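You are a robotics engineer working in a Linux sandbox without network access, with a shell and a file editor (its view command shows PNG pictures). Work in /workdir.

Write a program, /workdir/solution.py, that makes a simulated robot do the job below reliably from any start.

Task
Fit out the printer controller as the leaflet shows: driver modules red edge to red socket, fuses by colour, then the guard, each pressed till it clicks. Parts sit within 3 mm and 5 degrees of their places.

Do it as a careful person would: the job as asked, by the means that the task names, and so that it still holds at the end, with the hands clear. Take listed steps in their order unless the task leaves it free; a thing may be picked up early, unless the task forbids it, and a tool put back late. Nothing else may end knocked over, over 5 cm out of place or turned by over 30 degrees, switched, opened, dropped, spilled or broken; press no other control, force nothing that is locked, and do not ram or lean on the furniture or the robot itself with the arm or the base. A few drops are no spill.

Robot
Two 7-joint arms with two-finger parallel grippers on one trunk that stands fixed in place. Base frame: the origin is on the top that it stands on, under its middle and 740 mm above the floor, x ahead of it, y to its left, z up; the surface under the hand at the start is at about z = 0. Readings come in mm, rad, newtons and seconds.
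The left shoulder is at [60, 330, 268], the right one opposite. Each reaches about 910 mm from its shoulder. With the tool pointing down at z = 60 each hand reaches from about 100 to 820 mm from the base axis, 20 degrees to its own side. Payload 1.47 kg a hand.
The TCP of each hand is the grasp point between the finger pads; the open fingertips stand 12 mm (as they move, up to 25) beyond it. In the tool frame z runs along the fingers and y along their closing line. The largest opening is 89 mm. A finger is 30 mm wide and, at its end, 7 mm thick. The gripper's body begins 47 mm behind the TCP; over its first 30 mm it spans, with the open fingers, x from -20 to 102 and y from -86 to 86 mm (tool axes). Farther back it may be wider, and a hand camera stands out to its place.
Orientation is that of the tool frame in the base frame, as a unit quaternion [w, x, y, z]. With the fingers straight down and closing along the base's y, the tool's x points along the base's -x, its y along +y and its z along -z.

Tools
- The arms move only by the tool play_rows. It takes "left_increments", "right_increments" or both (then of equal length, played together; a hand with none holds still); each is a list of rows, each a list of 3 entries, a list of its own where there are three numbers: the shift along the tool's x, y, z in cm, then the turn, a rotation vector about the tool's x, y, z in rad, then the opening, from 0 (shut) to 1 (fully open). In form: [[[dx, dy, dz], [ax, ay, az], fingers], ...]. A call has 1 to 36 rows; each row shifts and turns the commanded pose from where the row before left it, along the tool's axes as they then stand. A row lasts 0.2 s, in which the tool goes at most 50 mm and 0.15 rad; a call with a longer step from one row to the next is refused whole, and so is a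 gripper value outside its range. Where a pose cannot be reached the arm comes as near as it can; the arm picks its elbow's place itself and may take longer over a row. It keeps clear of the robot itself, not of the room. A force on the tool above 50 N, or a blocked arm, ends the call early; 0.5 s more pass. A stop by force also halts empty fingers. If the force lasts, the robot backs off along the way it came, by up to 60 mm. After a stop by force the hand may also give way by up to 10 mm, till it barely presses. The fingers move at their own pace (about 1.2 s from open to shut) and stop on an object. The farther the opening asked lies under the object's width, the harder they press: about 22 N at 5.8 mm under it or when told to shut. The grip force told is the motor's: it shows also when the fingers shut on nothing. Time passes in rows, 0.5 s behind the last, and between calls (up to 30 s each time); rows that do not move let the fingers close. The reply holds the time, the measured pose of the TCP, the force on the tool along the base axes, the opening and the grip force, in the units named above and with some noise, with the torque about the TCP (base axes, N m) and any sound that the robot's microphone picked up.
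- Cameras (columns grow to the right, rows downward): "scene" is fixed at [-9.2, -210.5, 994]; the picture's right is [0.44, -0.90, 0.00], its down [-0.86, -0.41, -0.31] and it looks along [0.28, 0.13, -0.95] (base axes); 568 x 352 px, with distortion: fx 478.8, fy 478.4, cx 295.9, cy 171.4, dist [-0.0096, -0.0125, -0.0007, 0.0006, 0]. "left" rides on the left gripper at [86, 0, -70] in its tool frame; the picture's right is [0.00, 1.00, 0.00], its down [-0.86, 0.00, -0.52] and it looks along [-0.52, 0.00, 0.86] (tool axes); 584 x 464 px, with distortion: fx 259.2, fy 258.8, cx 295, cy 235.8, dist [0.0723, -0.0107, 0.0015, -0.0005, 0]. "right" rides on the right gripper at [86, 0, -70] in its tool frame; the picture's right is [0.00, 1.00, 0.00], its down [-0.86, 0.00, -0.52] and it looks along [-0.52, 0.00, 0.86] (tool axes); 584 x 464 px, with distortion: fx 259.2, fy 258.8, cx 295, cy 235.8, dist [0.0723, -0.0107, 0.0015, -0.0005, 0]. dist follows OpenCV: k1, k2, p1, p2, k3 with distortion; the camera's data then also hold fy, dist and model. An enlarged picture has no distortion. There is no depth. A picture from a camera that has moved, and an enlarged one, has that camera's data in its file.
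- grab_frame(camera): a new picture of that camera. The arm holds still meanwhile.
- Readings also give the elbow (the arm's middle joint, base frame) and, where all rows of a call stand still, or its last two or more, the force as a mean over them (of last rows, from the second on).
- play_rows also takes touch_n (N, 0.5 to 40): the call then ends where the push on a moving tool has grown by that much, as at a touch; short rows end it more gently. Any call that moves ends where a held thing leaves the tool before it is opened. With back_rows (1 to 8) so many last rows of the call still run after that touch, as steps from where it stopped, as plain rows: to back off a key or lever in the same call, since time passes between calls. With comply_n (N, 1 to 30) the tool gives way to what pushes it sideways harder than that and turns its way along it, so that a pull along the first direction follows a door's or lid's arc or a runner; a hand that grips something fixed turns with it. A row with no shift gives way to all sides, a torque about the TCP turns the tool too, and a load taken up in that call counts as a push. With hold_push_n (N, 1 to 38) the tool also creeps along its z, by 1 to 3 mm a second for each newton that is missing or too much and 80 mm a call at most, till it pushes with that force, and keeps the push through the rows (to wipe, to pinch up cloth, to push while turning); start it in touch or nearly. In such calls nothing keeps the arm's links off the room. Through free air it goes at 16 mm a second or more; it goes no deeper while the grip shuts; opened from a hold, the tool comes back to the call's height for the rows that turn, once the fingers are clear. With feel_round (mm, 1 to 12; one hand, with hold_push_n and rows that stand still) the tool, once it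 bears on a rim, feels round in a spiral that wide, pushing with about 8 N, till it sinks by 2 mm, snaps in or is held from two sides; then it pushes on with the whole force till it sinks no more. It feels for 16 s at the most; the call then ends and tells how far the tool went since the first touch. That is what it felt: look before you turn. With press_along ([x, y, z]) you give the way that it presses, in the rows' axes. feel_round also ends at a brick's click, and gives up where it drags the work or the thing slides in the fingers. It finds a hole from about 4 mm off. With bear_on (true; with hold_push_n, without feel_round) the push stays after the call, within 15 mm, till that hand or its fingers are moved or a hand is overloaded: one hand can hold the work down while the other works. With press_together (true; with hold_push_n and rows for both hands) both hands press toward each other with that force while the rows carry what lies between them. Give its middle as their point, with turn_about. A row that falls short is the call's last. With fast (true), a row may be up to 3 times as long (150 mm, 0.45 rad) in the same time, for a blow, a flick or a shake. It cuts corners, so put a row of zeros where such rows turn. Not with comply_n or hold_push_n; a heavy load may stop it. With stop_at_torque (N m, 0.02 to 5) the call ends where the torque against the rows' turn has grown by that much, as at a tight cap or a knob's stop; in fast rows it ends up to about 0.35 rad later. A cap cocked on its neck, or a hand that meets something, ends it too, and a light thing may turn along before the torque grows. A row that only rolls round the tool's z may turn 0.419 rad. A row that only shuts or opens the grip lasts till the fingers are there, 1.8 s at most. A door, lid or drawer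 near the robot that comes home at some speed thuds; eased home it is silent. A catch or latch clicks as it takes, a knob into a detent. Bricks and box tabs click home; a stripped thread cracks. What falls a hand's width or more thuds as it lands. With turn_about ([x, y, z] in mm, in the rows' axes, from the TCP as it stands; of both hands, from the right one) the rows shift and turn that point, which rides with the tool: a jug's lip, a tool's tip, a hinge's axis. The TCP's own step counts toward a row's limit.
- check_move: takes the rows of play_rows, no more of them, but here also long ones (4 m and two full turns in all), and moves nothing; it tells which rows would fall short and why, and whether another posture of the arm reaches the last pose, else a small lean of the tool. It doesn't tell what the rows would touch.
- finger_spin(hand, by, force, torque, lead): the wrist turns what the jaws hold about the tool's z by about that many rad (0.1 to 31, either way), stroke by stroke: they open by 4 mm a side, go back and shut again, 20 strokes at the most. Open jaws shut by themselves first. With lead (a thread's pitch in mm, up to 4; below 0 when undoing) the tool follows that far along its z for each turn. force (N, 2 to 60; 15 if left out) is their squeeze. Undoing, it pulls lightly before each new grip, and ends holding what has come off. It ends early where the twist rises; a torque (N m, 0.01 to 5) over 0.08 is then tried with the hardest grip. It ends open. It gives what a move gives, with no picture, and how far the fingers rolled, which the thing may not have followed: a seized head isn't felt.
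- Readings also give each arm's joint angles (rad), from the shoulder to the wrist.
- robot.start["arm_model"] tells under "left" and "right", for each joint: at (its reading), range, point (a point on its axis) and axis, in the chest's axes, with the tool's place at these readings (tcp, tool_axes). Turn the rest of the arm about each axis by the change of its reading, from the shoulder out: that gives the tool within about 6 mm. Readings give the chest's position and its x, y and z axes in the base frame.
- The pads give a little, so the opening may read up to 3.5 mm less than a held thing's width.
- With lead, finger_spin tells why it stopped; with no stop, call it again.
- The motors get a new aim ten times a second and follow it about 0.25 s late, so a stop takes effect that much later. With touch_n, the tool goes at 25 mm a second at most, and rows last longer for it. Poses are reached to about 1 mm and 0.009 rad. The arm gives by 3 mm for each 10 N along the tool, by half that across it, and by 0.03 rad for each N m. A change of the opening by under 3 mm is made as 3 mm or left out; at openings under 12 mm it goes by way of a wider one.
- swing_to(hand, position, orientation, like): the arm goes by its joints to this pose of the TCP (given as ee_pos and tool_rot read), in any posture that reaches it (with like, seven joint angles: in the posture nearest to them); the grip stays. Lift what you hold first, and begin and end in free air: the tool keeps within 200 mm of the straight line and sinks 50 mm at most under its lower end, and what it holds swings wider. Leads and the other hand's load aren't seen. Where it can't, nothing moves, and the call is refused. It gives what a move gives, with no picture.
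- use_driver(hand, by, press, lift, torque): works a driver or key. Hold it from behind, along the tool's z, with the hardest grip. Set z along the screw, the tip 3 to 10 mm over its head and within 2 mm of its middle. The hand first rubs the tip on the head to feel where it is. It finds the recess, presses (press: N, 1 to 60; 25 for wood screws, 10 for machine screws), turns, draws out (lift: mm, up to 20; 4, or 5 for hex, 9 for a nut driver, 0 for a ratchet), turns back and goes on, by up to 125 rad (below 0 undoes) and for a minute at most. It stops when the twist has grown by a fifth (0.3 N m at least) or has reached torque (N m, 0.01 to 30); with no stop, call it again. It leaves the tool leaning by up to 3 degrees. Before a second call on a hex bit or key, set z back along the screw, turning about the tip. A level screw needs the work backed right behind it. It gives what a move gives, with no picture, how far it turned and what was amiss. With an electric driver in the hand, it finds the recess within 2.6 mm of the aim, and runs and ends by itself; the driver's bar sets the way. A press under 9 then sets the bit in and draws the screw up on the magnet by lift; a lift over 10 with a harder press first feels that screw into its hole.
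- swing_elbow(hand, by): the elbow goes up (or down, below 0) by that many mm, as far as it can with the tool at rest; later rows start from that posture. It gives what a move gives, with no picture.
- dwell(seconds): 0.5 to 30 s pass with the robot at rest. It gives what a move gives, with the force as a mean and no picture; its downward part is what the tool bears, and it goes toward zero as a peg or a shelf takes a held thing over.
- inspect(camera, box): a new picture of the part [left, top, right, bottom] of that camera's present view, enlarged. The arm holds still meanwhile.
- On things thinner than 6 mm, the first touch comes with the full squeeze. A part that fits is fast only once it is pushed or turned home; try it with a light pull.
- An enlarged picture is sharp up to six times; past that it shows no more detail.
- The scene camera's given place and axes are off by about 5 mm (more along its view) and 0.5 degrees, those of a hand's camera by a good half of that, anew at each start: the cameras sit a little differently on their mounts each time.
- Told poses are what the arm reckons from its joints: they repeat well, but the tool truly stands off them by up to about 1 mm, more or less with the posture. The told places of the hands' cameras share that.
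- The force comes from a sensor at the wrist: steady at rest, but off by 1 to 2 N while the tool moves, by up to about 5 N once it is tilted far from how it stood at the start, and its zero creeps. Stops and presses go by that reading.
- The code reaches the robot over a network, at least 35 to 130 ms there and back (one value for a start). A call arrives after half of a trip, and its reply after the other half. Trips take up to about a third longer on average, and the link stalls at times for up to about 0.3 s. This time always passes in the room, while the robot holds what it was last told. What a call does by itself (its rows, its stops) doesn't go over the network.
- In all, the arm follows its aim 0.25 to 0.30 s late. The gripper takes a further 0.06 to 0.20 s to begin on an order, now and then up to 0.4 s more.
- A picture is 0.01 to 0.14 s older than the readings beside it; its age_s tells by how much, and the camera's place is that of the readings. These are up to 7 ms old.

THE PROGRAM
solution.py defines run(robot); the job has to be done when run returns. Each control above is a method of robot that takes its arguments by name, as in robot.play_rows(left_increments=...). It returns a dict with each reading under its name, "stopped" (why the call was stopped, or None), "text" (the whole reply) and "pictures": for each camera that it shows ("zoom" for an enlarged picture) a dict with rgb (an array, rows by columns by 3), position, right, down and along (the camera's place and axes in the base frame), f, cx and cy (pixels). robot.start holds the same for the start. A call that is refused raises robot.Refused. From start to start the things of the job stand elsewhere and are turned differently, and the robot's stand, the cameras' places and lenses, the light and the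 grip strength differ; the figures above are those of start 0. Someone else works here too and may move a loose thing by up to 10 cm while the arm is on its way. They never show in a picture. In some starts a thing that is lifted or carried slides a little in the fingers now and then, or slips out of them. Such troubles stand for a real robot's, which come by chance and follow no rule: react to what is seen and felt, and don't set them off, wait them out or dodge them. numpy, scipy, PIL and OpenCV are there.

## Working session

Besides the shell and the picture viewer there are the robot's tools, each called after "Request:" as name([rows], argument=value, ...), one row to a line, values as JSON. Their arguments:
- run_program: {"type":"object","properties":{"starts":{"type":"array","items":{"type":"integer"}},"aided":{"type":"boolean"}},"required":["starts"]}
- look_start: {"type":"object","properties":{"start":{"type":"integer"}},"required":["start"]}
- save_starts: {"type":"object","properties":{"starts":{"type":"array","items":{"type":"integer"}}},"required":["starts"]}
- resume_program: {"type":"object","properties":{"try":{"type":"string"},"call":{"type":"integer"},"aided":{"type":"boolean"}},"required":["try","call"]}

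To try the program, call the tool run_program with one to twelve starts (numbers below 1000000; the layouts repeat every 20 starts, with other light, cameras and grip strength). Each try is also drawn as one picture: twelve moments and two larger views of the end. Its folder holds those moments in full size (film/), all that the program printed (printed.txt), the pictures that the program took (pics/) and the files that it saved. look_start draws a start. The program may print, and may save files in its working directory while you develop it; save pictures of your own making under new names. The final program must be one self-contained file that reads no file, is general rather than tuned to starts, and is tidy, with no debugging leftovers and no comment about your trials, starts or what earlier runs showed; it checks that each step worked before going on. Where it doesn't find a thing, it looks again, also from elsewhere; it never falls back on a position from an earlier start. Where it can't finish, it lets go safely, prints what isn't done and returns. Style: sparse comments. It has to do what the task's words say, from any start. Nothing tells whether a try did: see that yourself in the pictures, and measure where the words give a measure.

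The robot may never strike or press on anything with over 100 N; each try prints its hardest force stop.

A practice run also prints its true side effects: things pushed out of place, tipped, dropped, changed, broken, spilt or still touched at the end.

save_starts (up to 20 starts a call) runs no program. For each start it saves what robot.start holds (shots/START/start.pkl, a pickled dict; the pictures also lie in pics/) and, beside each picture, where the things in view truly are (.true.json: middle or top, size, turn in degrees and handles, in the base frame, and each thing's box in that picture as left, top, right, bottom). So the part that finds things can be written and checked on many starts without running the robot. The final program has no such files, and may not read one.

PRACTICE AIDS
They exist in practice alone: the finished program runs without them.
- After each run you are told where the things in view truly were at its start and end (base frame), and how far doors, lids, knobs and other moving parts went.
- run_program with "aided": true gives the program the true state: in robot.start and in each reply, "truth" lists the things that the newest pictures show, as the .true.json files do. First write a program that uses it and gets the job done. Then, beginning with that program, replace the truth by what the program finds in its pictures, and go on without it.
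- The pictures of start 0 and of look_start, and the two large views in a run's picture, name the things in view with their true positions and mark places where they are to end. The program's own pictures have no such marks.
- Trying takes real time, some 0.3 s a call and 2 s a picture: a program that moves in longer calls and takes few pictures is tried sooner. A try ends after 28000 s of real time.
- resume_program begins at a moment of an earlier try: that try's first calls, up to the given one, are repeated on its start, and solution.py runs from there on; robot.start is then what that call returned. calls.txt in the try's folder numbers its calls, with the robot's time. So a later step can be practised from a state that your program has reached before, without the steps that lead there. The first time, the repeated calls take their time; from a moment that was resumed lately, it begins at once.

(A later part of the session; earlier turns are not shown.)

```bash
cd /workdir/dev; cat p1_geo.py p2_models.py
```

```text
"""Fits out the printer controller: four driver modules, two fuses, then the guard.

Lengths are in mm. Poses are 4x4 matrices. Things are modelled as sets of boxes; they are found
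by colour, measured by fitting the models' edges to enlarged pictures, and turned upright by
setting them down and gripping them anew.
"""
import collections
import contextlib
import copy
import functools
import itertools

import cv2
import numpy as np
from scipy.ndimage import maximum_filter1d
from scipy.optimize import least_squares
from scipy.spatial.transform import Rotation

X, Y, Z = EYE = np.eye(3)
rad, norm, inv = np.radians, np.linalg.norm, np.linalg.inv
rng = np.random.default_rng(0)


# ---------------------------------------------------------------- geometry

def turn(vector):
    return Rotation.from_rotvec(vector).as_matrix()


def turn_vector(R):
    return Rotation.from_matrix(R).as_rotvec()


def unit(v):
    return v / (norm(v, axis=-1, keepdims=True) + 1e-12)


def angle(a, b):
    return np.degrees(np.arccos(np.clip(np.sum(unit(a) * unit(b), -1), -1, 1)))


def pose(R=EYE, t=(0, 0, 0)):
    R, t = np.asarray(R, float), np.asarray(t, float)
    T = np.zeros(np.broadcast_shapes(R.shape[:-2], t.shape[:-1]) + (4, 4))
    T[..., :3, :3], T[..., :3, 3], T[..., 3, 3] = R, t, 1
    return T


def shift(t):
    return pose(EYE, t)


def apply(T, points):
    return np.asarray(points, float) @ T[:3, :3].T + T[:3, 3]


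def nudge(T, step, about):
    """T shifted by step[:3] and turned by step[3:] round its own point `about`."""
    R = turn(step[..., 3:]) @ T[..., :3, :3]
    return pose(R, T[..., :3, 3] + (T[..., :3, :3] - R) @ about + step[..., :3])


def apart(A, B, about=(0, 0, 0)):
    return (norm(apply(A, about) - apply(B, about)),
            np.degrees(norm(turn_vector(A[:3, :3].T @ B[:3, :3]))))


def alike(A, B):
    """For each pair of poses, whether they lie within some 20 mm and 20 degrees of each other."""
    return np.abs((A - B) * (60, 60, 60, 1)).max((-2, -1)) < 20


def align(a, b):
    """The least turn that takes direction a to b."""
    return turn(unit(np.cross(a, b)) * rad(angle(a, b))[..., None])


def sphere(n):
    k = np.arange(n) + 0.5
    z, a = 1 - 2 * k / n, k * np.pi * (3 - 5 ** 0.5)
    return np.stack([np.sqrt(1 - z * z) * np.cos(a), np.sqrt(1 - z * z) * np.sin(a), z], 1)


def grid(*axes):
    return np.stack(np.meshgrid(*axes, indexing="ij"), -1).reshape(-1, len(axes)).astype(float)


def ray_hits(origins, ways, boxes):
    """How far each ray runs to each box (centre, half size); inf where it misses."""
    near, far = -np.inf, np.inf
    for k in range(3):
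        rate = 1 / np.where(np.abs(ways[:, k]) < 1e-9, 1e-9, ways[:, k])[:, None]
        middle = (boxes[:, k] - origins[:, k, None]) * rate
        reach = boxes[:, 3 + k] * np.abs(rate)
        near, far = np.maximum(near, middle - reach), np.minimum(far, middle + reach)
    return np.where((near <= far) & (far > 0), near, np.inf)


def first_hit(origins, ways, shapes):
    """How far each ray runs to the nearest of the shapes (pose, boxes)."""
    runs = np.full(len(ways), np.inf)
    for T, boxes in shapes:
        runs = np.minimum(runs, ray_hits(apply(inv(T), origins), ways @ T[:3, :3], boxes).min(1))
    return runs


def clearance(poses, boxes, obstacles, cap=3.0):
    """How far the boxes, at each of the poses, stay from the obstacles (pose, boxes), up to cap."""
    least = np.full(len(poses), float(cap))
    for (T, fixed), first in itertools.product(obstacles, range(0, len(poses), 1500)):
        local = inv(T) @ poses[first:first + 1500]
        own = local[:, :3, :3].transpose(0, 2, 1)
        between = (boxes[:, :3] @ own + local[:, None, :3, 3])[:, :, None] - fixed[:, :3]
        gap = (np.abs(between) - (boxes[:, 3:] @ np.abs(own))[:, :, None] - fixed[:, 3:]).max(-1)
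        n, k, m = np.nonzero(gap < cap)
        crossed = unit(np.cross(own[n][:, :, None], EYE) + 1e-6).reshape(-1, 9, 3)
        axes = np.concatenate([own[n], crossed], 1)
        more = (np.abs(axes @ between[n, k, m, :, None]) - np.abs(axes) @ fixed[m, 3:, None]
                - np.abs(axes @ local[n, :3, :3]) @ boxes[k, 3:, None])
        np.minimum.at(least, first + n, np.maximum(gap[n, k, m], more.max((1, 2))))
    return least


def corners(boxes):
    return boxes[:, None, :3] + boxes[:, None, 3:] * grid(*[(-1, 1)] * 3)


def grown(boxes, by):
    return boxes + np.repeat([0, by], 3)


def lowest(T, boxes):
    return (T[..., 2, :3] @ corners(boxes).reshape(-1, 3).T).min(-1) + T[..., 2, 3]


def raised(T, by):
    return shift(np.multiply.outer(by, Z)) @ T


# ---------------------------------------------------------------- models

PAINTS = ["blue", "gold", "red", "black", "grey", "pins", "green", "orange", "wood", "paper",
          "not green", "not wood", "not paper"]
DIRECTIONS, NOTHING, HALF_TURN = sphere(500), np.zeros((0, 6)), pose(turn(Z * np.pi))
ATTITUDES = np.array([turn(Z * a) @ align(up, Z) for up in sphere(150) for a in rad(np.arange(0, 360, 15))])
# A box that the pads may pinch along an axis, and wider boxes that they must then miss.
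Hold = collections.namedtuple("Hold", "axis centre size keep_off cost for_pressing")


class Model:
    """Boxes, with sample points along their edges and painted points on their faces."""

    def __init__(self, name, spacing, centre=(0, 0, 0)):
        self.name, self.colour, self.spacing = name, name.split()[0], spacing
        self.centre = np.array(centre, float)
        self.boxes, self.glass, self.edges, self.pitch = NOTHING, NOTHING, np.zeros((0, 14)), np.inf
        self.painted, self.marks, self.faces = np.zeros((0, 7)), np.zeros((0, 4)), None
        self.holds, self.rests, self.prongs, self.grain = [], [], 0, 1.0
        self.span, self.sights = 60, [((0, 0, 2), 70)]
        self.attitudes, self.turns = ATTITUDES, [np.eye(4), HALF_TURN]

    @property
    def solid(self):
        return self.painted[:, :6] if len(self.painted) else self.boxes

    @property
    def bulk(self):
        return np.vstack([self.solid, self.glass])

    def line(self, middle, along, half, n1=Z, n2=Z, rounding=0.0):
        n = max(1, round(2 * half / self.spacing))
        half = max(half - 0.3 - rounding, 0.01)
        rows = [[*(middle + along * half * ((2 * k + 1) / n - 1)), *along, *n1, *n2, rounding, self.pitch]
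                for k in range(n)]
        self.edges = np.vstack([self.edges, rows])

    def box(self, centre, size, paint=None, rounding=0.0, edges="all"):
        centre, half = np.array(centre, float), np.array(size) / 2
        self.boxes = np.vstack([self.boxes, [*centre, *half]])
        if paint:
            self.paint(centre, size, paint)
        for a, i, j in itertools.product(range(3), (-1, 1), (-1, 1)):
            n1, n2 = EYE[a - 1] * i, EYE[a - 2] * j
            if edges == "all" or edges == "upper" and min(n1[2], n2[2]) >= 0 or edges == "upright" and a == 2:
                self.line(centre + (n1 + n2) * half, EYE[a], half[a], n1, n2, rounding)

    def paint(self, centre, size, paint):
        self.painted = np.vstack([self.painted, [*centre, *np.array(size) / 2, PAINTS.index(paint)]])

    def outline(self, centre, width, length, corner=0):
        for side in (-1, 1):
            self.line(np.array(centre) + Y * side * length / 2, X, width / 2 - corner)
            self.line(np.array(centre) + X * side * width / 2, Y, length / 2 - corner)

    def mark(self, points, paint):
        self.marks = np.vstack([self.marks, np.c_[points, np.full(len(points), PAINTS.index(paint))]])

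    def hold(self, axis, centre, size, keep_off=NOTHING, cost=0.0, for_pressing=False):
        self.holds.append(Hold(axis, np.array(centre, float), np.array(size, float), keep_off, cost, for_pressing))

    def seen_from(self, ways):
        """For each viewing direction the painted points in sight: x, y, z, paint (-1 pads)."""
        if len(self.marks):
            return np.where(ways[:, 2, None, None] < -0.2, self.marks, -1).astype(np.float32)
        if self.faces is None:
            reach = norm(corners(self.solid) - self.centre, axis=2).max()
            sheet = grid(*[np.linspace(-reach, reach, 34)] * 2, [-60])
            self.grain, seen = (2 * reach / 33) ** 2, []
            for way in DIRECTIONS:
                origins = self.centre + sheet @ align(Z, way).T
                runs = ray_hits(origins, np.tile(way, (len(sheet), 1)), self.painted)
                hit = np.isfinite(runs.min(1))
                seen.append(np.c_[origins[hit] + runs.min(1)[hit, None] * way,
                                  self.painted[runs.argmin(1)[hit], 6]])
            self.faces = np.full((len(seen), max(map(len, seen)), 4), -1, np.float32)
            for face, points in zip(self.faces, seen):
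                face[:len(points)] = points
        return self.faces[(ways @ DIRECTIONS.T).argmax(1)]

    def contour(self, eye, reach=0):
        """The edge points in sight from `eye` with no like edge within `reach`, and their directions."""
        edges = self.edges[self.edges[:, 13] > 3 * reach]
        at, along, n1, n2 = (edges[:, k:k + 3] for k in (0, 3, 6, 9))
        ray = unit(eye - at)
        f1, f2 = (ray * n1).sum(1), (ray * n2).sum(1)
        out = unit(np.cross(along, ray))
        out *= np.sign((out * (n1 + n2)).sum(1))[:, None]
        out = np.where(((f1 > 0) & (f2 > 0))[:, None], unit(n1 + n2), out)
        ok = (np.maximum(f1, f2) > 0.1) & ((np.minimum(f1, f2) < 0) | (edges[:, 12] < 1))
        ok[ok] = np.isinf(ray_hits((at + 0.06 * (n1 + n2))[ok], ray[ok], self.boxes)).all(1)
        return (at + edges[:, 12:13] * (out - n1 - n2))[ok], along[ok]


class Thing:
    """A model at a pose. With a carrier (an arm, the controller) it rides along."""

    def __init__(self, model, T, carrier=None):
        self.model, self.carrier = model, carrier
        self.pose = T

    @property
    def pose(self):
        return self.carrier.pose @ self.local if self.carrier else self.local

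    @pose.setter
    def pose(self, T):
        self.local = inv(self.carrier.pose) @ T if self.carrier else T

    @property
    def centre(self):
        return apply(self.pose, self.model.centre)

    @property
    def shape(self):
        return self.pose, self.model.solid


def make_module(colour):
    """Origin between the headers' undersides; the red edge lies at -x."""
    m = Model(colour + " module", 1.2, (0, 0, 10.6))
    m.box((0, 0, 3.3), (15.3, 20.4, 1.6), "grey", 0.1)
    for side, paint in ((-1, "red"), (1, "black")):
        m.box((6.55 * side, 0, 1.25), (2.2, 20.2, 2.5), paint, 0.1)
        m.box((7 * side, 0, 4.7), (1.3, 20.2, 1.2), paint, 0.1)
        m.paint((6.35 * side, 0, -3), (0.7, 18.5, 6), "pins")
        for k in range(8):
            m.box((6.35 * side, 2.54 * (k - 3.5), -3), (0.7, 0.7, 6), edges="upright")
    m.box((0, 0, 5.55), (12, 15, 2.9), rounding=0.1)
    for k in range(6):
        m.box((0, 2.77 * (k - 2.5), 12), (12, 1.15, 10), rounding=0.1)
    m.paint((0, 0, 10.55), (12, 15, 12.9), colour)
    base = np.array([[0, 0, 0, 7.65, 10.2, 6]])
    for axis, cost in ((0, 0.2), (1, 0)):
        m.hold(axis, (0, 0, 10.55), (12, 15, 12.9), base, cost, True)
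        m.hold(axis, (0, 0, 2.5), (15.3, 20.4, 4), cost=0.7)
    m.hold(2, (0, 0, 5.5), (13.4, 15, 23), cost=0.6)
    m.rests = rad([97 * Y, -97 * Y, 102 * X, -102 * X])
    m.prongs, m.turns = 6, [np.eye(4)]
    return m


def make_fuse(colour):
    """Origin under the body, between the blades."""
    m = Model(colour + " fuse", 0.8, (0, 0, 6.3))
    m.box((0, 0, 5.25), (18.7, 4, 10.5), colour, 0.55)
    m.box((0, 0, 11.5), (19.25, 5.5, 2), colour, 0.55)
    for side in (-1, 1):
        m.box((4.62 * side, 0, -3.25), (5.1, 0.65, 6.5), "grey", 0.1)
    m.hold(0, (0, 0, 8.5), (19.2, 4.6, 8))
    m.hold(1, (0, 0, 9), (19, 5.4, 7), for_pressing=True)
    m.hold(2, (0, 0, 3), (14.5, 0.65, 19), cost=1.8)
    m.rests = rad([86 * X, -86 * X])
    m.prongs = 6.5
    return m


SOCKETS = [(x, 22, 8.8) for x in (-48, -16, 16, 48)]
HOLDERS = [(-52, -24, 8.7), (-16, -24, 8.7)]
POSTS = grid((-83, 83), (-44, 44))
STANDS = [(-30, 55, 8.4), (30, 55, 8.4)]
GUARD_SEAT = (0, 0, 32)


def make_controller():
    """Origin on top of the circuit board, in its middle."""
    m = Model("controller", 2.0)
    m.box((0, 0, -0.8), (150, 84, 1.6))
    m.box((0, 0, -24), (200, 110, 32), edges=None)
    for x, y, z in SOCKETS:
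        for side in (-1, 1):
            m.pitch = 4
            m.box((x + 6.35 * side, y, z / 2), (4, 22.6, z), rounding=0.2, edges="upper")
            m.pitch = 1.8
            for k in range(8):
                m.outline((x + 6.35 * side, y + 2.54 * (k - 3.5), z + 0.02), 1.39, 1.39)
        m.box((x, 38.5, 4), (12, 5, 8), edges=None)
        m.mark(grid([x - 6.35], y + np.linspace(-9, 9, 10), [z]), "red")
    for (x, y, z), colour in zip(HOLDERS, ("red", "blue")):
        m.pitch = 5
        m.box((x, y, z / 2), (23.9, 8.8, z), rounding=0.5, edges="upper")
        m.box((x, -35, -0.05), (24.2, 8.2, 0.2), edges=None)
        m.pitch = 2.5
        for side in (-1, 1):
            m.outline((x + 4.65 * side, y, z + 0.02), 5.9, 1.8)
        m.mark(grid(x + np.array([-10, -9, 9, 10]), (-37, -35, -33), [0]), colour)
    m.box((21, -19, 0.85), (13.8, 13.8, 1.7), edges=None)
    m.box((59.4, -19, 6), (11, 24, 12), edges=None)
    m.box((43, -18, 5), (8, 20, 10), edges=None)
    for x, y in POSTS:
        m.box((x, y, 15.5), (9, 9, 47), edges=None)
        m.mark(grid([x], [y], np.linspace(0, 30, 8)), "orange")
    m.mark(grid(np.linspace(-70, 70, 15), (-8, -2, 4), [0]), "green")
    m.mark(grid((-71, 71), np.linspace(-30, 30, 7), [0]), "green")
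    m.mark(grid((-80, 80), np.linspace(-30, 30, 7), [0]), "not green")
    m.mark(grid(np.linspace(-60, 60, 9), (-47, 47), [0]), "not green")
    return m


def make_board():
    """The board that the parts come on. Origin on its top, in the middle."""
    m = Model("board", 2.0)
    m.box((0, 0, -4.5), (130, 150, 9), rounding=0.5, edges="upper")
    for x, y in grid((-30, 30), (-35, 15)):
        m.box((x, y, 5.2), (10.2, 24, 10.4), rounding=0.5, edges="upper")
        m.mark(grid([x], y + np.linspace(-8, 8, 5), [9]), "not wood")
    for x, y, z in STANDS:
        for side in (-1, 1):
            m.box((x, y + 3.4 * side, z / 2), (22, 5, z), rounding=0.4, edges="upper")
        m.mark(grid(x + np.linspace(-8, 8, 5), (y - 3, y + 3), [7]), "not wood")
    m.mark(grid((-60, -48, -10, 0, 10, 48, 60), np.linspace(-70, 70, 9), [0]), "wood")
    m.mark(grid((-77, -70, 70, 77), np.linspace(-70, 70, 7), [0]), "not wood")
    m.mark(grid(np.linspace(-60, 60, 7), (-87, -80, 80, 87), [0]), "not wood")
    return m


def make_leaflet():
    """Origin in the middle of the lower edge; y runs up the sheet."""
    m = Model("leaflet", 4.0)
    m.outline((0, 148.5, 0.02), 420, 297)
    m.box((0, 148.5, -45), (420, 297, 90), edges=None)
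    m.mark(grid(np.linspace(-205, 205, 18), (3, 14, 130, 150, 290), [0]), "paper")
    m.mark(grid((-207, -196, 196, 207), np.linspace(10, 280, 12), [0]), "paper")
    m.mark(grid(np.linspace(-205, 205, 18), (-18, -7), [0]), "not paper")
    m.mark(grid((-228, -217, 217, 228), np.linspace(10, 280, 12), [0]), "not paper")
    return m


def make_guard():
    """Origin in the middle of the clear plate's underside."""
    m = Model("orange guard", 1.0, (0, 0, 13))
    m.box((0, 0, 13.1), (47.8, 13.5, 17.6), "orange", 2.3)
    m.pitch, m.spacing = 2, 5
    m.outline((0, 0, 4), 181.5, 103.8, corner=7)
    for (x, y), a in itertools.product(POSTS, np.arange(16) * np.pi / 8):
        m.line(np.array([x + 3 * np.cos(a), y + 3 * np.sin(a), 4]), turn(Z * a) @ Y, 0.1)
    m.glass = np.array([[0, 0, 2, 91, 52, 2.0]])
    m.hold(1, (0, 0, 14), (26, 14, 12), m.glass, for_pressing=True)
    m.attitudes = np.vstack([ATTITUDES[ATTITUDES[:, 2, 2] > 0.75], turn(np.outer(rad(np.arange(0, 360, 6)), Z))])
    m.prongs, m.span = 7, 130
    m.sights = [((0, 0, 10), 120)] + [((x, y, 0), 60) for x, y in POSTS]
    return m


TABLE = np.eye(4), np.array([[300, 0, -50, 1500, 1500, 50.0]])
CONTROLLER, BOARD, LEAFLET, GUARD = make_controller(), make_board(), make_leaflet(), make_guard()
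LYING = {CONTROLLER: shift(Z * 39.2), LEAFLET: pose(turn(X * rad(63.2))), BOARD: shift(Z * 8.6)}
BLUE_MODULE, GOLD_MODULE = make_module("blue"), make_module("gold")
RED_FUSE, BLUE_FUSE = make_fuse("red"), make_fuse("blue")
STEPS = list(zip([BLUE_MODULE] * 3 + [GOLD_MODULE, RED_FUSE, BLUE_FUSE, GUARD], SOCKETS + HOLDERS + [GUARD_SEAT]))
```

```bash
cd /workdir/dev; cat p3_vis.py p4_arm.py
```

```text
# ---------------------------------------------------------------- vision

def ramp(value, low, high):
    return np.clip((value - low) / (high - low), 0, 1)


def colours(rgb):
    """How much each pixel looks like each colour, from 0 to 1. The table counts as neutral grey."""
    r, g, b = cv2.split(cv2.GaussianBlur(rgb, (0, 0), 1.0))

    def over(p, q):
        return (p - q) / (p + q + 10)

    warm, yellow = over(r, g), over(g, b)
    low, high = np.minimum(np.minimum(r, g), b), np.maximum(np.maximum(r, g), b)
    return {"blue": ramp(over(b, r), 0.1, 0.22) * ramp(over(b, g), 0.04, 0.12),
            "gold": ramp(yellow, 0.3, 0.42) * ramp(warm, 0.35, 0.27) * ramp(warm, -0.03, 0.04),
            "red": ramp(warm, 0.18, 0.3) * ramp(yellow - 0.15 * warm, 0.16, 0.06),
            "green": ramp(over(g, np.maximum(r, b)), 0.06, 0.16),
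            "orange": ramp(warm, 0.24, 0.32) * ramp(yellow, 0.08, 0.18),
            "wood": ramp(over(r, b), 0.12, 0.2) * ramp(yellow, 0.42, 0.34) * ramp(warm, 0.28, 0.22),
            "plain": ramp(over(high, low), 0.27, 0.17),
            "paper": ramp(over(r, b), 0.025, 0.05) * ramp(over(high, low), 0.18, 0.13) * ramp(low, 45, 65),
            "light": high / np.median(high)}


def balance(view):
    """Gains that make the table, the largest plain surface, neutral."""
    plain = view.rgb[(view.colour["plain"] > 0.9) & (view.colour["light"] > 0.6)]
    return 1 / np.median(plain / (plain.mean(1, keepdims=True) + 0.01), 0)


class View:
    """An enlarged picture, its camera's pose, and the shapes that stand in the way of sight."""

    def __init__(self, picture, camera, gains, screens):
        self.pose, self.f, self.middle = camera, picture["f"], np.array([picture["cx"], picture["cy"]])
        self.rgb = (picture["rgb"] * gains).astype(np.float32)
        self.size = np.array(self.rgb.shape[1::-1])
        self.soft = cv2.GaussianBlur(np.sqrt(self.rgb / 255), (0, 0), 0.8)
        self.colour = colours(self.rgb)
        self.screens, self.maps, self.depth, self.slack = list(screens), None, None, 0

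    @property
    def eye(self):
        return self.pose[:3, 3]

    def past(self, shapes, slack=0):
        """The same view with more in the way, and with colours counted up to `slack` mm off."""
        view = copy.copy(self)
        view.screens, view.maps, view.slack = self.screens + list(shapes), None, slack
        return view

    def project(self, points):
        q = (points - self.eye) @ self.pose[:3, :3]
        return q[..., :2] / np.maximum(q[..., 2:], 1) * self.f + self.middle

    def ray(self, pixels):
        flat = (np.asarray(pixels, float) - self.middle) / self.f
        return unit(np.concatenate([flat, np.ones_like(flat[..., :1])], -1) @ self.pose[:3, :3].T)

    def inside(self, pixels, margin=0):
        return ((pixels >= margin) & (pixels <= self.size - 1 - margin)).all(-1)

    def clear(self, points):
        ways = unit(self.eye - points)
        return first_hit(points, ways, self.screens) > norm(points - self.eye, axis=1)

    def uncovered(self, shapes, depth=np.inf):
        """1 for each pixel in which none of the shapes lies nearer than `depth`, else 0."""
        rows, columns = np.arange(2, self.size[1], 4), np.arange(2, self.size[0], 4)
        rays = self.ray(grid(rows, columns)[:, ::-1])
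        free = first_hit(np.tile(self.eye, (len(rays), 1)), rays, shapes) >= depth
        return cv2.resize(free.reshape(len(rows), -1).astype(np.float32), tuple(self.size))

    def paint_maps(self, depth):
        """Per paint, the evidence of each pixel; none where something nearer than `depth` hides it."""
        if self.maps is None:
            c, scale, self.depth = self.colour, self.f / depth, depth
            dark = ramp(c["light"], 0.75, 0.5)
            maps = {k: 2 * c[k] - 1 for k in ("blue", "gold", "red", "orange", "wood", "paper")}
            maps.update({"not " + k: -3 * c[k] for k in ("green", "wood", "paper")})
            maps["green"] = c["green"] - 0.2
            maps["black"] = c["plain"] * (0.3 + 1.2 * dark) - 0.8
            maps["grey"] = c["plain"] * (1.1 - 0.3 * dark) - 0.8
            maps["pins"] = np.minimum(1, 3.5 * cv2.GaussianBlur(c["gold"], (0, 0), 0.8 * scale)) - 0.5
            free, reach = self.uncovered(self.screens, depth), np.ones([2 * round(self.slack * scale) + 1] * 2)
            stack = [cv2.dilate(cv2.GaussianBlur(maps[k], (0, 0), max(0.7, 0.3 * scale)), reach) * free
                     for k in PAINTS]
            self.maps = np.pad(np.stack(stack), ((0, 1), (1, 1), (1, 1)))
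        return self.maps

    def contrast(self):
        """How much each pixel stands out from plain surroundings."""
        around = cv2.medianBlur(self.rgb.clip(0, 255).astype(np.uint8), 61).astype(np.float32)
        return colours(around)["plain"] * ramp(np.abs(self.rgb - around).max(2) / (around.max(2) + 10), 0.25, 0.45)

    def blobs(self, colours, known, ground):
        """Areas and places of the patches that the known shapes do not explain: of these colours, or of any."""
        free = self.uncovered(known)
        masks, least, gap = ([self.colour[name] for name in colours], 8, 3) if colours else ([self.contrast()], 180, 7)
        for mask in masks:
            mask = cv2.morphologyEx((mask * free > 0.5).astype(np.uint8), cv2.MORPH_CLOSE, np.ones((gap, gap)))
            _, _, stats, middles = cv2.connectedComponentsWithStats(mask)
            rays = self.ray(middles[1:])
            runs = first_hit(np.tile(self.eye, (len(rays), 1)), rays, ground) - 10
            areas = stats[1:, cv2.CC_STAT_AREA] * (runs / self.f) ** 2
            yield from (blob for blob in zip(areas, self.eye + rays * runs[:, None]) if least < blob[0] < 2500)


def spots(views, colours, near, known):
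    """For each colour that all the views see round `near`, the point where they see most of it."""
    steps, frees, found = grid(*[np.arange(-18, 19, 2)] * 3), [view.uncovered(known) for view in views], {}
    for colour in colours:
        votes = np.exp(-(steps ** 2).sum(1) / 900)
        for view, free in zip(views, frees):
            blurred = cv2.GaussianBlur(view.colour[colour] * free, (0, 0), 3.5 * view.f / norm(near - view.eye))
            votes = votes * cv2.remap(blurred, view.project(near + steps)[None].astype(np.float32), None, 1)[0]
        if votes.max() > 0.04 ** len(views):
            found[colour] = near + steps[votes.argmax()]
    return found


def paint_score(model, poses, views):
    total = np.zeros(len(poses))
    for view in views:
        local = (inv(view.pose) @ poses).astype(np.float32)
        centres = local[:, :3, :3] @ model.centre + local[:, :3, 3]
        maps = view.paint_maps(np.median(norm(centres, axis=1)))
        area = np.ones(len(poses)) if len(model.marks) else (view.depth / norm(centres, axis=1)) ** 2
        ways = np.einsum("nji,nj->ni", local[:, :3, :3], unit(centres))
        for k in range(0, len(poses), 500):
            part, seen = local[k:k + 500], model.seen_from(ways[k:k + 500])
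            q = seen[..., :3] @ part[:, :3, :3].transpose(0, 2, 1) + part[:, None, :3, 3]
            at = np.clip(q[..., :2] / np.maximum(q[..., 2:], 1) * view.f + view.middle + 1.5, 0, view.size + 1)
            at = at.astype(int)
            total[k:k + 500] += area[k:k + 500] * maps[seen[..., 3].astype(int), at[..., 1], at[..., 0]].sum(1)
    return total * model.grain


def climb(model, T, views, spread, rounds=7, count=120):
    """The pose near T whose paints agree best with the pictures. Rows of `spread` are search steps."""
    for k in range(rounds):
        steps = rng.normal(size=(count, len(spread))) @ spread * 0.72 ** k
        steps[0] = 0
        scores = paint_score(model, nudge(T, steps, model.centre), views)
        T = nudge(T, steps[np.argsort(-scores)[:count // 12]].mean(0), model.centre)
    return T, paint_score(model, T[None], views)[0]


def edge_matches(model, T, view, reach):
    """Model edge points, the picture's edges within `reach` mm of them, and how many were sought."""
    points, along = model.contour(apply(inv(T), view.eye), reach)
    world = apply(T, points)
    scale = view.f / norm(apply(T, model.centre) - view.eye)
    span = max(2, round(reach * scale))
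    at = view.project(world)
    way = view.project(world + along @ T[:3, :3].T) - at
    ok = view.inside(at, span + 3) & (norm(way, axis=1) > 0.3 * scale) & view.clear(world)
    points, at, way = points[ok], at[ok], unit(way[ok])
    normal = way[:, ::-1] * (-1, 1)
    if not len(at):
        return points, at, normal, 0
    steps = np.arange(-span - 2, span + 3)
    profile = 0
    for slide in (-0.25 * scale, 0, 0.25 * scale):
        where = (at[:, None] + steps[:, None] * normal[:, None] + slide * way[:, None]).astype(np.float32)
        profile = profile + cv2.remap(view.soft, where, None, cv2.INTER_LINEAR) / 3
    slope = norm(profile[:, 2:] - profile[:, :-2], axis=2) / 2
    peak = (slope[:, 1:-1] >= slope[:, 2:]) & (slope[:, 1:-1] > slope[:, :-2])
    best = (np.minimum(slope[:, 1:-1], 0.05) * peak * np.exp(-1.5 * (steps[2:-2] / span) ** 2)).argmax(1)
    rows = np.arange(len(best))
    before, top, after = (slope[rows, best + k] for k in range(3))
    offset = steps[2:-2][best] + 0.5 * (before - after) / np.minimum(before - 2 * top + after, -1e-6)
    ok = (top > 0.012) & peak[rows, best]
    return points[ok], (at + offset[:, None] * normal)[ok], normal[ok], len(at)


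def fit_edges(model, T, views, reaches=(1.2, 0.8, 0.6, 0.4, 0.3), free=np.eye(6), firmness=1e-3):
    """T refined on the pictures' edges, and the share of the model's edges that they bear out."""
    start = T
    for reach in reaches:
        matches = [edge_matches(model, T, view, reach) for view in views]
        for _ in range(3):
            rows, misses, pixel = [], [], []
            for view, (points, at, normal, _) in zip(views, matches):
                world = apply(T, points)
                across = unit(np.cross(view.ray(at), view.ray(at + normal[:, ::-1] * (1, -1))))
                rows.append(np.c_[across, np.cross(world - apply(T, model.centre), across)] @ free.T)
                misses.append(((view.eye - world) * across).sum(1))
                pixel.append(norm(world - view.eye, axis=1) / view.f)
            rows, misses, pixel = map(np.concatenate, (rows, misses, pixel))
            weights = 1 / (1 + (3 * misses / reach) ** 2) ** 2
            drift = np.r_[apply(T, model.centre) - apply(start, model.centre),
                          turn_vector(T[:3, :3] @ start[:3, :3].T)]
            prior = free * (firmness * np.array([1, 1, 1, 100, 100, 100]))
            step = np.linalg.solve((rows.T * weights) @ rows + prior @ free.T,
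                                   (rows.T * weights) @ misses - prior @ drift)
            T = nudge(T, step @ free, model.centre)
    sought = sum(match[3] for match in matches)
    return T, (np.abs(misses) < 0.06 + 0.7 * pixel).sum() / max(sought, 60)


def search_steps(model, T, view, size):
    depth = unit(apply(T, model.centre) - view.eye)
    return np.vstack([np.diag([1.3, 1.3, 1.3, 0.12, 0.12, 0.12]), [*(5 * depth), 0, 0, 0]]) * size


def settle(model, T, views, size=1.0):
    """A part's pose near T and its share of edges."""
    T = climb(model, T, views, search_steps(model, T, views[0], size))[0]
    T = fit_edges(model, T, views, np.geomspace(model.span / 50, 0.5, model.span // 15))[0]
    return T, np.mean([fit_edges(model, T, [view], (0.5, 0.3), firmness=5)[1] for view in views])


def way_round(model, T, views):
    """T or T after half a turn, whichever the paints bear out, and its paint score."""
    both = np.stack([T, T @ HALF_TURN])
    scores = paint_score(model, both, views)
    return both[scores.argmax()], scores.max() / len(views)


def distinct(poses, scores, count, gap):
    """The best poses that lie more than that many mm or degrees apart."""
    chosen = []
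    for k in np.argsort(-scores)[:400]:
        if len(chosen) < count and all(max(apart(poses[k], other)) > gap for other in chosen):
            chosen.append(poses[k])
    return chosen


def find_part(model, near, views):
    """The pose, share of edges and paint score of a part in any attitude whose colour is seen at `near`."""
    across, pull = 0.01 * EYE, 0.01 * model.attitudes @ model.centre
    for view in views:
        way = unit(near - view.eye)
        seen = model.seen_from(way @ model.attitudes)
        own = seen[..., 3:] == PAINTS.index(model.colour)
        middles = ((seen[..., :3] * own).sum(1) + model.centre) / (own.sum(1) + 1)
        flat = EYE - np.outer(way, way)
        across, pull = across + flat, pull + np.einsum("nij,nj->ni", model.attitudes, middles) @ flat
    poses = pose(model.attitudes, near - pull @ inv(across))
    chosen = distinct(poses, paint_score(model, poses, [view.past([], 0.8) for view in views]), 12, 28)
    rough = [climb(model, T, views, search_steps(model, T, views[0], 1.2), 5, 96) for T in chosen]
    rough.sort(key=lambda found: -found[1])
    finds = []
    for k in range(8):
        if k < 5 or 0.4 < max(finds, key=merit)[1] < 0.8:
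            T, share = settle(model, rough[k % len(rough)][0] if k < 5 else max(finds, key=merit)[0], views, 0.6)
            T, score = way_round(model, T, views)
            finds.append((T, share, score))
    return max(finds, key=merit)


def merit(found):
    return found[1] * max(found[2], 0) ** 0.5


def refit(model, T, views, spread, enough=0.85, tries=8, **options):
    """fit_edges from T and, while that falls short, from poses round it."""
    best = T, -1
    for k in range(tries):
        start = nudge(T, rng.normal(size=len(spread)) @ spread * min(k, 1), model.centre)
        best = max(best, fit_edges(model, start, views, **options), key=lambda fit: fit[1])
        if best[1] >= enough:
            break
    return best


def track(model, T, views, slides):
    """A part's pose near T and its share of edges. It may have moved by some of the steps in `slides`."""
    best = fit_edges(model, T, views, firmness=5)
    for size in (0.3, 0.6, 1, 2):
        if best[1] < 0.78:
            found = fit_edges(model, climb(model, T, views, slides * size, 5, 72)[0], views, firmness=5)
            best = found if found[1] > best[1] + 0.07 else best
    return best


LEVEL, UPRIGHT = np.eye(6)[[0, 1, 5]], np.eye(6)[[0, 1, 2, 5]]


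def locate(model, views):
    """Where a big thing lies on the table: its pose, its share of edges and its paint score."""
    turns = turn(np.outer(rad(np.arange(0, 360, 9)), Z))
    poses = pose(turns[:, None], grid(np.arange(120, 620, 14), np.arange(-480, 360, 14), [0])).reshape(-1, 4, 4)
    poses = poses @ LYING[model]
    rough = distinct(poses, paint_score(model, poses, [view.past([], 7) for view in views]), 10, 30)
    spread = LEVEL * (1, 1, 0, 0, 0, 0.01)
    near = [view.past([], 2.5) for view in views]
    rough = [climb(model, climb(model, T, near, 8 * spread)[0], views, 2 * spread, 4) for T in rough]
    rough.sort(key=lambda found: -found[1])
    fits = [(*refit(model, T, views, 1.5 * spread, 0.7, reaches=(5, 3, 2, 1.5, 1), free=LEVEL), score)
            for T, score in rough[:4]]
    return max(fits, key=merit)
# ---------------------------------------------------------------- arms

DOWN = np.diag([-1.0, 1, -1])
LENS, SIGHT = np.array([86.0, 0, -70]), unit(np.array([-0.518, 0, 0.8555]))
MOUNT = pose(np.c_[Y, np.cross(SIGHT, Y), SIGHT], LENS)
WIDEST = 88.9
# Joint angles: elbow up and wrist straight; the right arm with its shoulder turned out of the left hand's way.
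HOME, ASIDE = (0, -0.6, 0, 2.1, 0, 1.7, 0), (0.3, -0.85, -0.9, 2.04, -0.62, 1.68, -0.96)


def fingertip(width):
    """How far the fingertips stand beyond the TCP."""
    return (55 ** 2 - (width / 2 - 9) ** 2) ** 0.5 - 29.5


def finger_boxes(width, opening):
    """The room that the fingers take up between two openings."""
    tip = fingertip(width)
    return np.array([box for side in (-1, 1) for box in (
        [0, side * ((width + opening) / 4 + 3.5), tip - 19, 15, (opening - width) / 4 + 3.5, 19],
        [0, side * (opening / 2 + 11), tip - 27, 9, 4.5, 20])])


def hand_boxes(width, opening):
    return np.vstack([finger_boxes(width, opening), [0, 0, -41, 24, opening / 2 + 46, 37],
                      [62, 0, -76, 42, 30, 17], [0, 0, -165, 52, 58, 88]])


def sight_boxes(width):
    """What the hand's own camera sees of the hand."""
    return np.vstack([finger_boxes(width, width)] + [[0, side * (width / 2 + 27), -44, 19, 19, 34] for side in (-1, 1)])


class Arm:
    def __init__(self, robot, side):
        self.robot, self.side, self.sign = robot, side, 1 if side == "left" else -1
        self.shoulder = np.array([60, 330 * self.sign, 268])
        self.mount, self.gains, self.opening, self.clicks, self.middle = MOUNT, None, WIDEST, 0, 0.0
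        self.read(robot.start)
        self.aim = self.pose

    def read(self, reply):
        self.reply, self.stopped = reply, reply.get("stopped")
        value = {key[len(self.side) + 1:]: reply[key] for key in reply if key.startswith(self.side + "_")}
        self.pose = pose(Rotation.from_quat(np.roll(value["tool_rot"], -1)).as_matrix(), value["ee_pos"])
        self.width, self.force, self.joints = value["width"], np.array(value["wrist_force"]), value["joint angles"]
        self.clicks += "snap" in str(reply.get("heard"))

    @property
    def gripping(self):
        return self.width > self.opening + 1.5

    @property
    def twisted(self):
        return self.pose[2, 2] < -0.95 and (self.joints[5] < 0.15 or max(np.abs(self.joints)[[2, 4]]) > 1.4)

    def heading(self, points):
        out = points - self.shoulder
        return np.arctan2(out[..., 1], out[..., 0])

    def posture(self, tools):
        """The tool's lean as a rotation vector, and its twist: 0 with the camera away from the shoulder."""
        lean = align(-Z, tools[..., :3, 2])
        side = np.einsum("...ji,...j->...i", lean, tools[..., :3, 0])
        twist = np.arctan2(side[..., 1], side[..., 0]) - self.heading(tools[..., :3, 3])
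        return turn_vector(lean), (twist + np.pi) % (2 * np.pi) - np.pi

    def flips(self, tools):
        """Whether the tool leans so far away from the shoulder that the wrist would flip over."""
        out = (tools[:, :3, 3] - self.shoulder) * (1, 1, 0)
        along, across = np.sum(tools[:, :3, 2] * unit(out), 1), np.cross(tools[:, :3, 2], unit(out))[:, 2]
        return along - np.abs(across) > (norm(out, axis=1) - 300) / 400 + 0.1

    def tool(self, points, twist, lean=0 * Z):
        return pose(turn(lean) @ turn(np.multiply.outer(self.heading(points) + twist + np.pi, Z)) @ DOWN, points)

    def clearance(self, tools, boxes, obstacles, cap=3.0):
        """As clearance, with the wrist, which stands out towards the shoulder."""
        back = tools[:, :3, 3] - 247 * tools[:, :3, 2]
        inward = unit((self.shoulder - back) * (1, 1, 0)) @ EYE
        inward = np.einsum("nij,nj->ni", align(-Z, tools[:, :3, 2]), inward)
        wrists = pose(tools[:, :3, :3], back + 76 * inward)
        return np.minimum(clearance(tools, boxes, obstacles, cap),
                          clearance(wrists, np.array([[0, 0, 0, 48, 48, 48.0]]), obstacles, cap))

    def rows(self, goals, step, swing):
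        rows, T = [], self.aim
        for goal in goals:
            way, spin = goal[:3, 3] - T[:3, 3], turn_vector(T[:3, :3].T @ goal[:3, :3])
            n = int(max(norm(way) / step, norm(spin) / swing)) + 1
            for k in range(n):
                R = T[:3, :3] @ turn(spin * k / n)
                rows.append([(way @ R / n / 10).tolist(), (spin / n).tolist(), self.opening / WIDEST])
            T = goal
        return rows

    def still(self, count):
        return [[[0, 0, 0], [0, 0, 0], self.opening / WIDEST]] * count

    def play(self, rows, **options):
        for k in range(0, len(rows), 36):
            self.read(self.robot.play_rows(**{self.side + "_increments": rows[k:k + 36]}, **options))
            if self.stopped:
                break
        return not self.stopped

    def move(self, *goals, step=40, swing=0.14, **options):
        """Plays rows through the goals. The aim follows the pose that the robot was told to hold."""
        start = self.aim
        self.play(self.rows(goals, step, swing) + self.still(2), **options)
        self.aim = goals[-1]
        if self.stopped:
            way = unit(goals[-1][:3, 3] - start[:3, 3])
            self.aim = shift(way * (way @ (self.pose - self.aim)[:3, 3])) @ self.aim
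        off, turned = apart(self.aim, self.pose)
        if "the measured one" in str(self.stopped) or (off > 1.8 or turned > 0.9) and (self.stopped or norm(self.force) < 6):
            self.aim = self.pose
        return not self.stopped and off < 9

    def bear(self, force, rest):
        """Steps the aim till the tool pushes down that hard and nothing pushes it aside. `rest` is the free reading."""
        for _ in range(14):
            felt = self.force - rest
            if abs(felt[2] - force) < 0.6 + 0.05 * force and norm(felt[:2]) < 2 + 0.1 * force:
                break
            step = np.r_[np.clip(felt[:2] / 9, -0.6, 0.6), np.clip((felt[2] - force) / 2.8, -1.6, 3)]
            self.move(shift(step) @ self.aim, step=1)

    def feel_round(self):
        self.play(self.still(10), hold_push_n=20, feel_round=2.5)
        self.aim = self.pose

    def jaws(self, opening):
        self.opening = float(np.clip(opening, 0, WIDEST))
        return self.play(self.still(4))

    def tool_at(self, joints):
        model, T = self.robot.start["arm_model"][self.side], shift(self.robot.start["chest position"])
        for axis, point, change in zip(model["axis"], model["point"], joints - model["at"]):
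            T = T @ shift(point) @ pose(turn(np.multiply(axis, change))) @ inv(shift(point))
        return T @ pose(np.transpose(model["tool_axes"]), model["tcp"])

    def swing(self, posture):
        """Goes into a posture by the joints, in short swings high above the table."""
        for joints in np.linspace(self.joints, posture, 6)[1:]:
            T = self.tool_at(joints)
            if T[2, 3] > 300:
                with contextlib.suppress(self.robot.Refused):
                    self.read(self.robot.swing_to(
                        hand=self.side, position=T[:3, 3].tolist(), like=joints.tolist(),
                        orientation=np.roll(Rotation.from_matrix(T[:3, :3]).as_quat(), 1).tolist()))
        self.aim = self.pose

    def reaches(self, *goals):
        reply = self.robot.check_move(**{self.side + "_increments": self.rows(goals, 400, 0.8)})
        return not reply.get(self.side + " hand would fall short")

    def zoom(self, point, span):
        """An enlarged picture that spans about that many mm round the point."""
        eye = self.pose @ self.mount
        q = apply(inv(eye), point)
        size = np.array([584, 464])
        half = np.clip(span / 2 / q[2] * 259 / 232, 1 / 6, 0.84) * size / 2
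        flat = q[:2] / q[2]
        middle = np.clip(flat * (1 + 0.07 * min(flat @ flat, 1.5)) * 259 + size / 2, half, size - half)
        box = np.r_[middle - half, middle + half].round().astype(int).tolist()
        picture = self.robot.inspect(camera=self.side, box=box)["pictures"]["zoom"]
        if self.gains is None:
            self.gains = balance(View(picture, eye, 1, []))
        return View(picture, eye, self.gains, [(self.pose, sight_boxes(self.width))])


def calibrate(tools, sightings):
    """The camera's mount and the controller's pose, from its poses as seen from several tool poses."""
    points = grid((-60, 60), (-30, 30), (0, 9))
    first = tools[0] @ MOUNT @ sightings[0]

    def unpack(x):
        return MOUNT @ pose(turn(x[3:6] / 100), x[:3]), nudge(first, x[6:] / (1, 1, 1, 100, 100, 100), 0 * Z)

    def misses(x):
        mount, T = unpack(x)
        gaps = [apply(at @ mount @ seen, points) - apply(T, points) for at, seen in zip(tools, sightings)]
        return np.r_[np.ravel(gaps) / 0.5, x[:3] / 3, x[3:6] / 1.2, (T - LYING[CONTROLLER])[2] * (300, 300, 0, 3)]

    fit = least_squares(misses, np.zeros(12), loss="soft_l1")
    return *unpack(fit.x), np.sqrt(np.mean(fit.fun[:-10] ** 2)) / 2


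# ---------------------------------------------------------------- grips

Grip = collections.namedtuple("Grip", "hold opening pose")


@functools.cache
def grips(model, index):
    """For one of the model's holds: poses of the part in the tool frame, and how poor each grip is."""
    hold = model.holds[index]
    tip, spins = fingertip(hold.size[hold.axis]), turn(np.outer(rad(np.arange(0, 360, 5)), Y))
    turns = np.concatenate([spins, HALF_TURN[:3, :3] @ spins]) @ align(EYE[hold.axis], Y)
    offsets = grid((-15, -12, -9, -5, 0, 5, 9, 12, 15), [0], tip - np.arange(-5, 11, 0.75))
    face = grid(*[[0] if k == hold.axis else np.linspace(-0.45, 0.45, 8) for k in range(3)]) * hold.size
    face = (face @ turns.transpose(0, 2, 1))[:, None] + offsets[:, None]
    patch = ramp(np.minimum(15 - np.abs(face[..., 0]), tip - face[..., 2]), 0, 2.2).mean(-1)
    poses = pose(turns[:, None], offsets - (turns @ hold.centre)[:, None])
    costs = hold.cost + 1.5 * (1 - patch) ** 2 + 0.002 * offsets[:, 0] ** 2 + 0.01 * (tip - offsets[:, 2])
    return poses[patch > 0.18], costs[patch > 0.18]


def backed_off(tools, by):
    """The tool poses moved as nearly upwards as the plane of the pads allows."""
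    closing = tools[..., :3, 1]
    return shift(unit(Z - closing * closing[..., 2:]) * by) @ tools


def centred(T, hold, middle):
    """A part's pose in the tool frame after the jaws have squared it and brought it to their middle."""
    axis = T[:3, hold.axis]
    T = nudge(T, np.r_[0, 0, 0, turn_vector(align(axis, Y * np.sign(axis[1])))], hold.centre)
    return shift(Y * (middle - apply(T, hold.centre)[1])) @ T


def levelled(T, hold):
    """A part's pose with a hold's axis made level, where it nearly is: the jaws will square it."""
    axis = T[:3, hold.axis]
    return nudge(T, np.r_[0, 0, 0, turn_vector(align(axis, axis * (1, 1, abs(axis[2]) > 0.14)))], hold.centre)
```

```bash
cd /workdir/dev; cat p5_task.py
```

```text
# ---------------------------------------------------------------- the job

class Trouble(Exception):
    """Something is not as planned or as last seen."""


STATIONS = {"left": [(270, 0, -120), (330, 250, 0), (330, -160, 0), (520, 230, 0), (400, 60, 90), (240, 180, -90)],
            "right": [(300, -190, 60), (290, -400, 150), (330, -520, 0), (400, -380, -60)]}
SPOTS = {"left": grid(np.arange(300, 481, 45), np.arange(150, 421, 45), [0]),
         "right": grid(np.arange(240, 421, 45), np.arange(-600, -350, 45), [0])}
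PARKING = {"left": (260, 600, 340), "right": (230, -660, 340)}


class Scene:
    """What is known of the table, and how an arm moves over it and looks at it."""

    def __init__(self, robot):
        self.left, self.right = Arm(robot, "left"), Arm(robot, "right")
        self.arm, self.big, self.loose, self.fitted, self.held = self.right, {}, [], {}, None

    def things(self):
        return [*self.big.values(), *self.loose, *self.fitted.values()]

    def obstacles(self, without=None):
        return [TABLE] + [(t.pose, t.model.bulk) for t in self.things() if t is not without]

    def sights(self, views, thing=None):
        """The views with all other things in the way."""
        shapes = [t.shape for t in self.things() + [self.held] if t and t is not thing]
        return [view.past(shapes) for view in views]

    def missing(self):
        """The models of the parts for the arm at work that are not accounted for."""
        models = collections.Counter(model for model, _ in STEPS if (model is GUARD) == (self.arm is self.right))
        return list(models - collections.Counter(thing.model for thing in self.things() + [self.held] if thing))

    def route(self, start, goal, load=None):
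        """Tool poses that lead from over one pose to over another, above all that stands on the table."""
        arm, share = self.arm, np.linspace(0, 1, 25)
        (lean, twist), (last_lean, last_twist) = arm.posture(start), arm.posture(goal)
        line = arm.tool(start[:3, 3] + np.outer(share, (goal - start)[:3, 3]),
                        twist + share * (last_twist - twist), lean + np.outer(share, last_lean - lean))
        hand = hand_boxes(0, arm.opening + 10)
        load = load or self.held
        low = lowest(line, hand)
        if load:
            low = np.minimum(low, lowest(line @ load.local, load.model.bulk))
        floors = np.array([55, 95, 140, 200, 290] if LEAFLET in self.big else [290])
        ways = raised(line, np.maximum(floors[:, None] - low, 0))
        tools, obstacles = ways.reshape(-1, 4, 4), [thing.shape for thing in self.big.values()]
        gaps = arm.clearance(tools, hand, obstacles, 15)
        if load:
            gaps = np.minimum(gaps, clearance(tools @ load.local, load.model.bulk, obstacles, 15))
        levels = ((gaps < 14).reshape(len(floors), -1).T * np.arange(1, len(floors) + 1)).max(1)
        if levels.max() < len(floors):
            return list(ways[maximum_filter1d(levels, 7), np.arange(len(line))][::3])
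        return None

    def go(self, *goals, **options):
        if not self.arm.move(*goals, **options):
            raise Trouble(f"the {self.arm.side} arm was stopped: {self.arm.stopped or 'out of reach'}")

    def untwist(self):
        """Brings a wrist that has flipped over back to its usual posture, high above the table."""
        arm = self.arm
        if arm.twisted:
            high = shift((340, 280 * arm.sign, 400) - arm.aim[:3, 3]) @ arm.aim
            for way in ([raised(arm.aim, 400 - arm.aim[2, 3])], self.route(arm.aim, high)):
                if way and arm.reaches(*way):
                    self.go(*way)
                    return arm.swing(HOME)

    def travel(self, goal):
        """Goes to the goal, feeling its way where that lies low. False if there is no way there."""
        self.untwist()
        way = self.route(self.arm.aim, goal)
        if not way or not self.arm.reaches(*way, goal):
            return False
        self.go(*way, step=30 if self.held else 45)
        if apart(way[-1], goal)[0] > 0.5:
            self.go(goal, step=5, touch_n=5)
        return True

    def park(self):
        arm, spot = self.arm, np.array(PARKING[self.arm.side], float)
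        if not self.held:
            arm.opening = WIDEST
        if not any(self.travel(arm.tool(spot, twist * arm.sign)) for twist in rad([-90, 0, 90])):
            raise Trouble(f"the {arm.side} arm cannot get out of the way")
        if arm is self.right:
            arm.swing(ASIDE)

    def use(self, arm):
        if arm is not self.arm:
            self.park()
            self.arm = arm

    def glimpses(self, point, span, thing=None, distance=215):
        """Pictures of a point from one side after another."""
        arm, shapes = self.arm, [t.shape for t in self.things() if t is not thing]
        if not self.held:
            arm.opening = WIDEST
        inward, count = unit((SPOTS[arm.side].mean(0) - point) * (1, 1, 0)), 0
        for aside, twist in itertools.product((0, 70), rad([-95, 10, 110, -45, 60, -140, 145]) * arm.sign):
            goal = arm.tool(point + aside * inward, twist) @ shift(-LENS - SIGHT * distance)
            way = unit(apply(goal, LENS) - point)
            if count < 7 and first_hit((point + 10 * way)[None], way[None], shapes)[0] > distance and self.travel(goal):
                count += 1
                yield arm.zoom(point, span)

    def overviews(self):
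        """Wide pictures from one station after another, once the big things have been found in them."""
        arm, views = self.arm, []
        unseen = [CONTROLLER, LEAFLET, BOARD] if arm is self.left else [CONTROLLER]
        for x, y, twist in STATIONS[arm.side]:
            if self.travel(arm.tool(np.array([x, y, 330.0]), rad(twist))):
                views += [arm.zoom((x, y + side * arm.sign, 0), 380) for side in (130, -150)]
                for model in list(unseen):
                    others = [thing.shape for thing in self.big.values() if thing.model not in unseen]
                    T, share, score = locate(model, [view.past(others) for view in views])
                    if share > 0.45 and score > 13:
                        known = self.big.setdefault(model, Thing(model, T))
                        if max(apart(known.pose, T)) > 2.5:
                            known.pose = T
                        unseen.remove(model)
                # The guard, lying on the controller, washes out its colours.
                if not unseen or arm is self.right and len(views) > 2:
                    yield views
        if unseen:
            raise Trouble(f"the {unseen[0].name} is not to be seen")

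    def sight_controller(self, view):
        controller = self.big[CONTROLLER]
        views = self.sights([view], controller)
        T = climb(CONTROLLER, controller.pose, views, UPRIGHT * (2, 2, 2, 0, 0, 0.015))[0]
        T = refit(CONTROLLER, T, views, UPRIGHT * (1, 1, 2, 0, 0, 0.01), 0.75, 4,
                  reaches=(4, 3, 2, 1.3, 0.8, 0.5), free=UPRIGHT)[0]
        return fit_edges(CONTROLLER, T, views, (1, 0.7, 0.5, 0.5, 0.5))

    def calibrate(self):
        """Finds how the hand's camera sits on its mount by looking at the controller from several sides."""
        next(self.overviews())
        arm, controller, tools, sightings = self.arm, self.big[CONTROLLER], [], []
        for view in self.glimpses(controller.centre, 170, controller):
            T, share = self.sight_controller(view)
            if share > 0.6:
                tools.append(arm.pose)
                sightings.append(inv(view.pose) @ T)
            if len(tools) >= 3:
                mount, T, scatter = calibrate(tools, sightings)
                if scatter < 0.15 * len(tools):
                    arm.mount, controller.pose = mount, T
                    return
        raise Trouble("the controller does not look the same from all sides")

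    def coloured(self):
        """The known shapes whose colours could be taken for a part's."""
        prints = {CONTROLLER: grown(CONTROLLER.solid[2:], 2), LEAFLET: np.array([[0, 165, -45, 216, 140, 51.0]])}
        return [(t.pose, prints.get(t.model, grown(t.model.solid, 2)))
                for t in self.things() + [self.held] if t and t.model is not BOARD]

    def patches(self, views, colours):
        """The places of the blobs in the pictures, the largest first."""
        ground = [TABLE, self.big[BOARD].shape, self.big[CONTROLLER].shape]
        known = self.coloured() + [(t.pose, grown(t.model.solid, 8)) for t in self.big.values() if not colours]
        blobs = [blob for view in views for blob in view.blobs(colours, known, ground)]
        return [point for _, point in sorted(blobs, key=lambda blob: -blob[0])]

    def examine(self, near):
        """Measures the part that lies near a point and adds it to the loose ones."""
        views, models = [], self.missing()
        for view in self.glimpses(near, 1.15 * max(model.span for model in models)):
            views += self.sights([view])
            if len(views) < 2:
                continue
            seen = spots(views, {model.colour for model in models}, near, self.coloured())
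            finds = {model: find_part(model, seen[model.colour], views) for model in models if model.colour in seen}
            if not finds and len(views) > 2:
                return False
            model = max(finds, key=lambda model: merit(finds[model]), default=None)
            if model and finds[model][1] > max(0.9 - 0.1 * len(views), 0.4):
                self.loose.append(Thing(model, finds[model][0]))
                return True
        return False

    def survey(self, model):
        """Forgets the loose parts and finds them anew, looking on till one of the model is among them."""
        self.loose, visited, close = [], [], []
        colours = ["orange"] if model is GUARD else ["blue", "gold", "red"]
        for wide in self.overviews():
            # A module on its head shows little colour from afar, so plain specks get a closer look.
            seen = self.patches(wide[-2:], colours)
            for point in self.patches(wide[-2:], []):
                if all(norm(point - other) > 25 for other in seen):
                    seen.append(point)
                    close.append(self.arm.zoom(point, 100))
            while self.missing() and len(visited) < 25:
                points = [point for point in self.patches(wide + close, colours)
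                          if all(norm(point - other) > 9 for other in visited)]
                if not points:
                    break
                visited.append(points[0])
                self.examine(points[0])
            if any(thing.model is model for thing in self.loose):
                return
```

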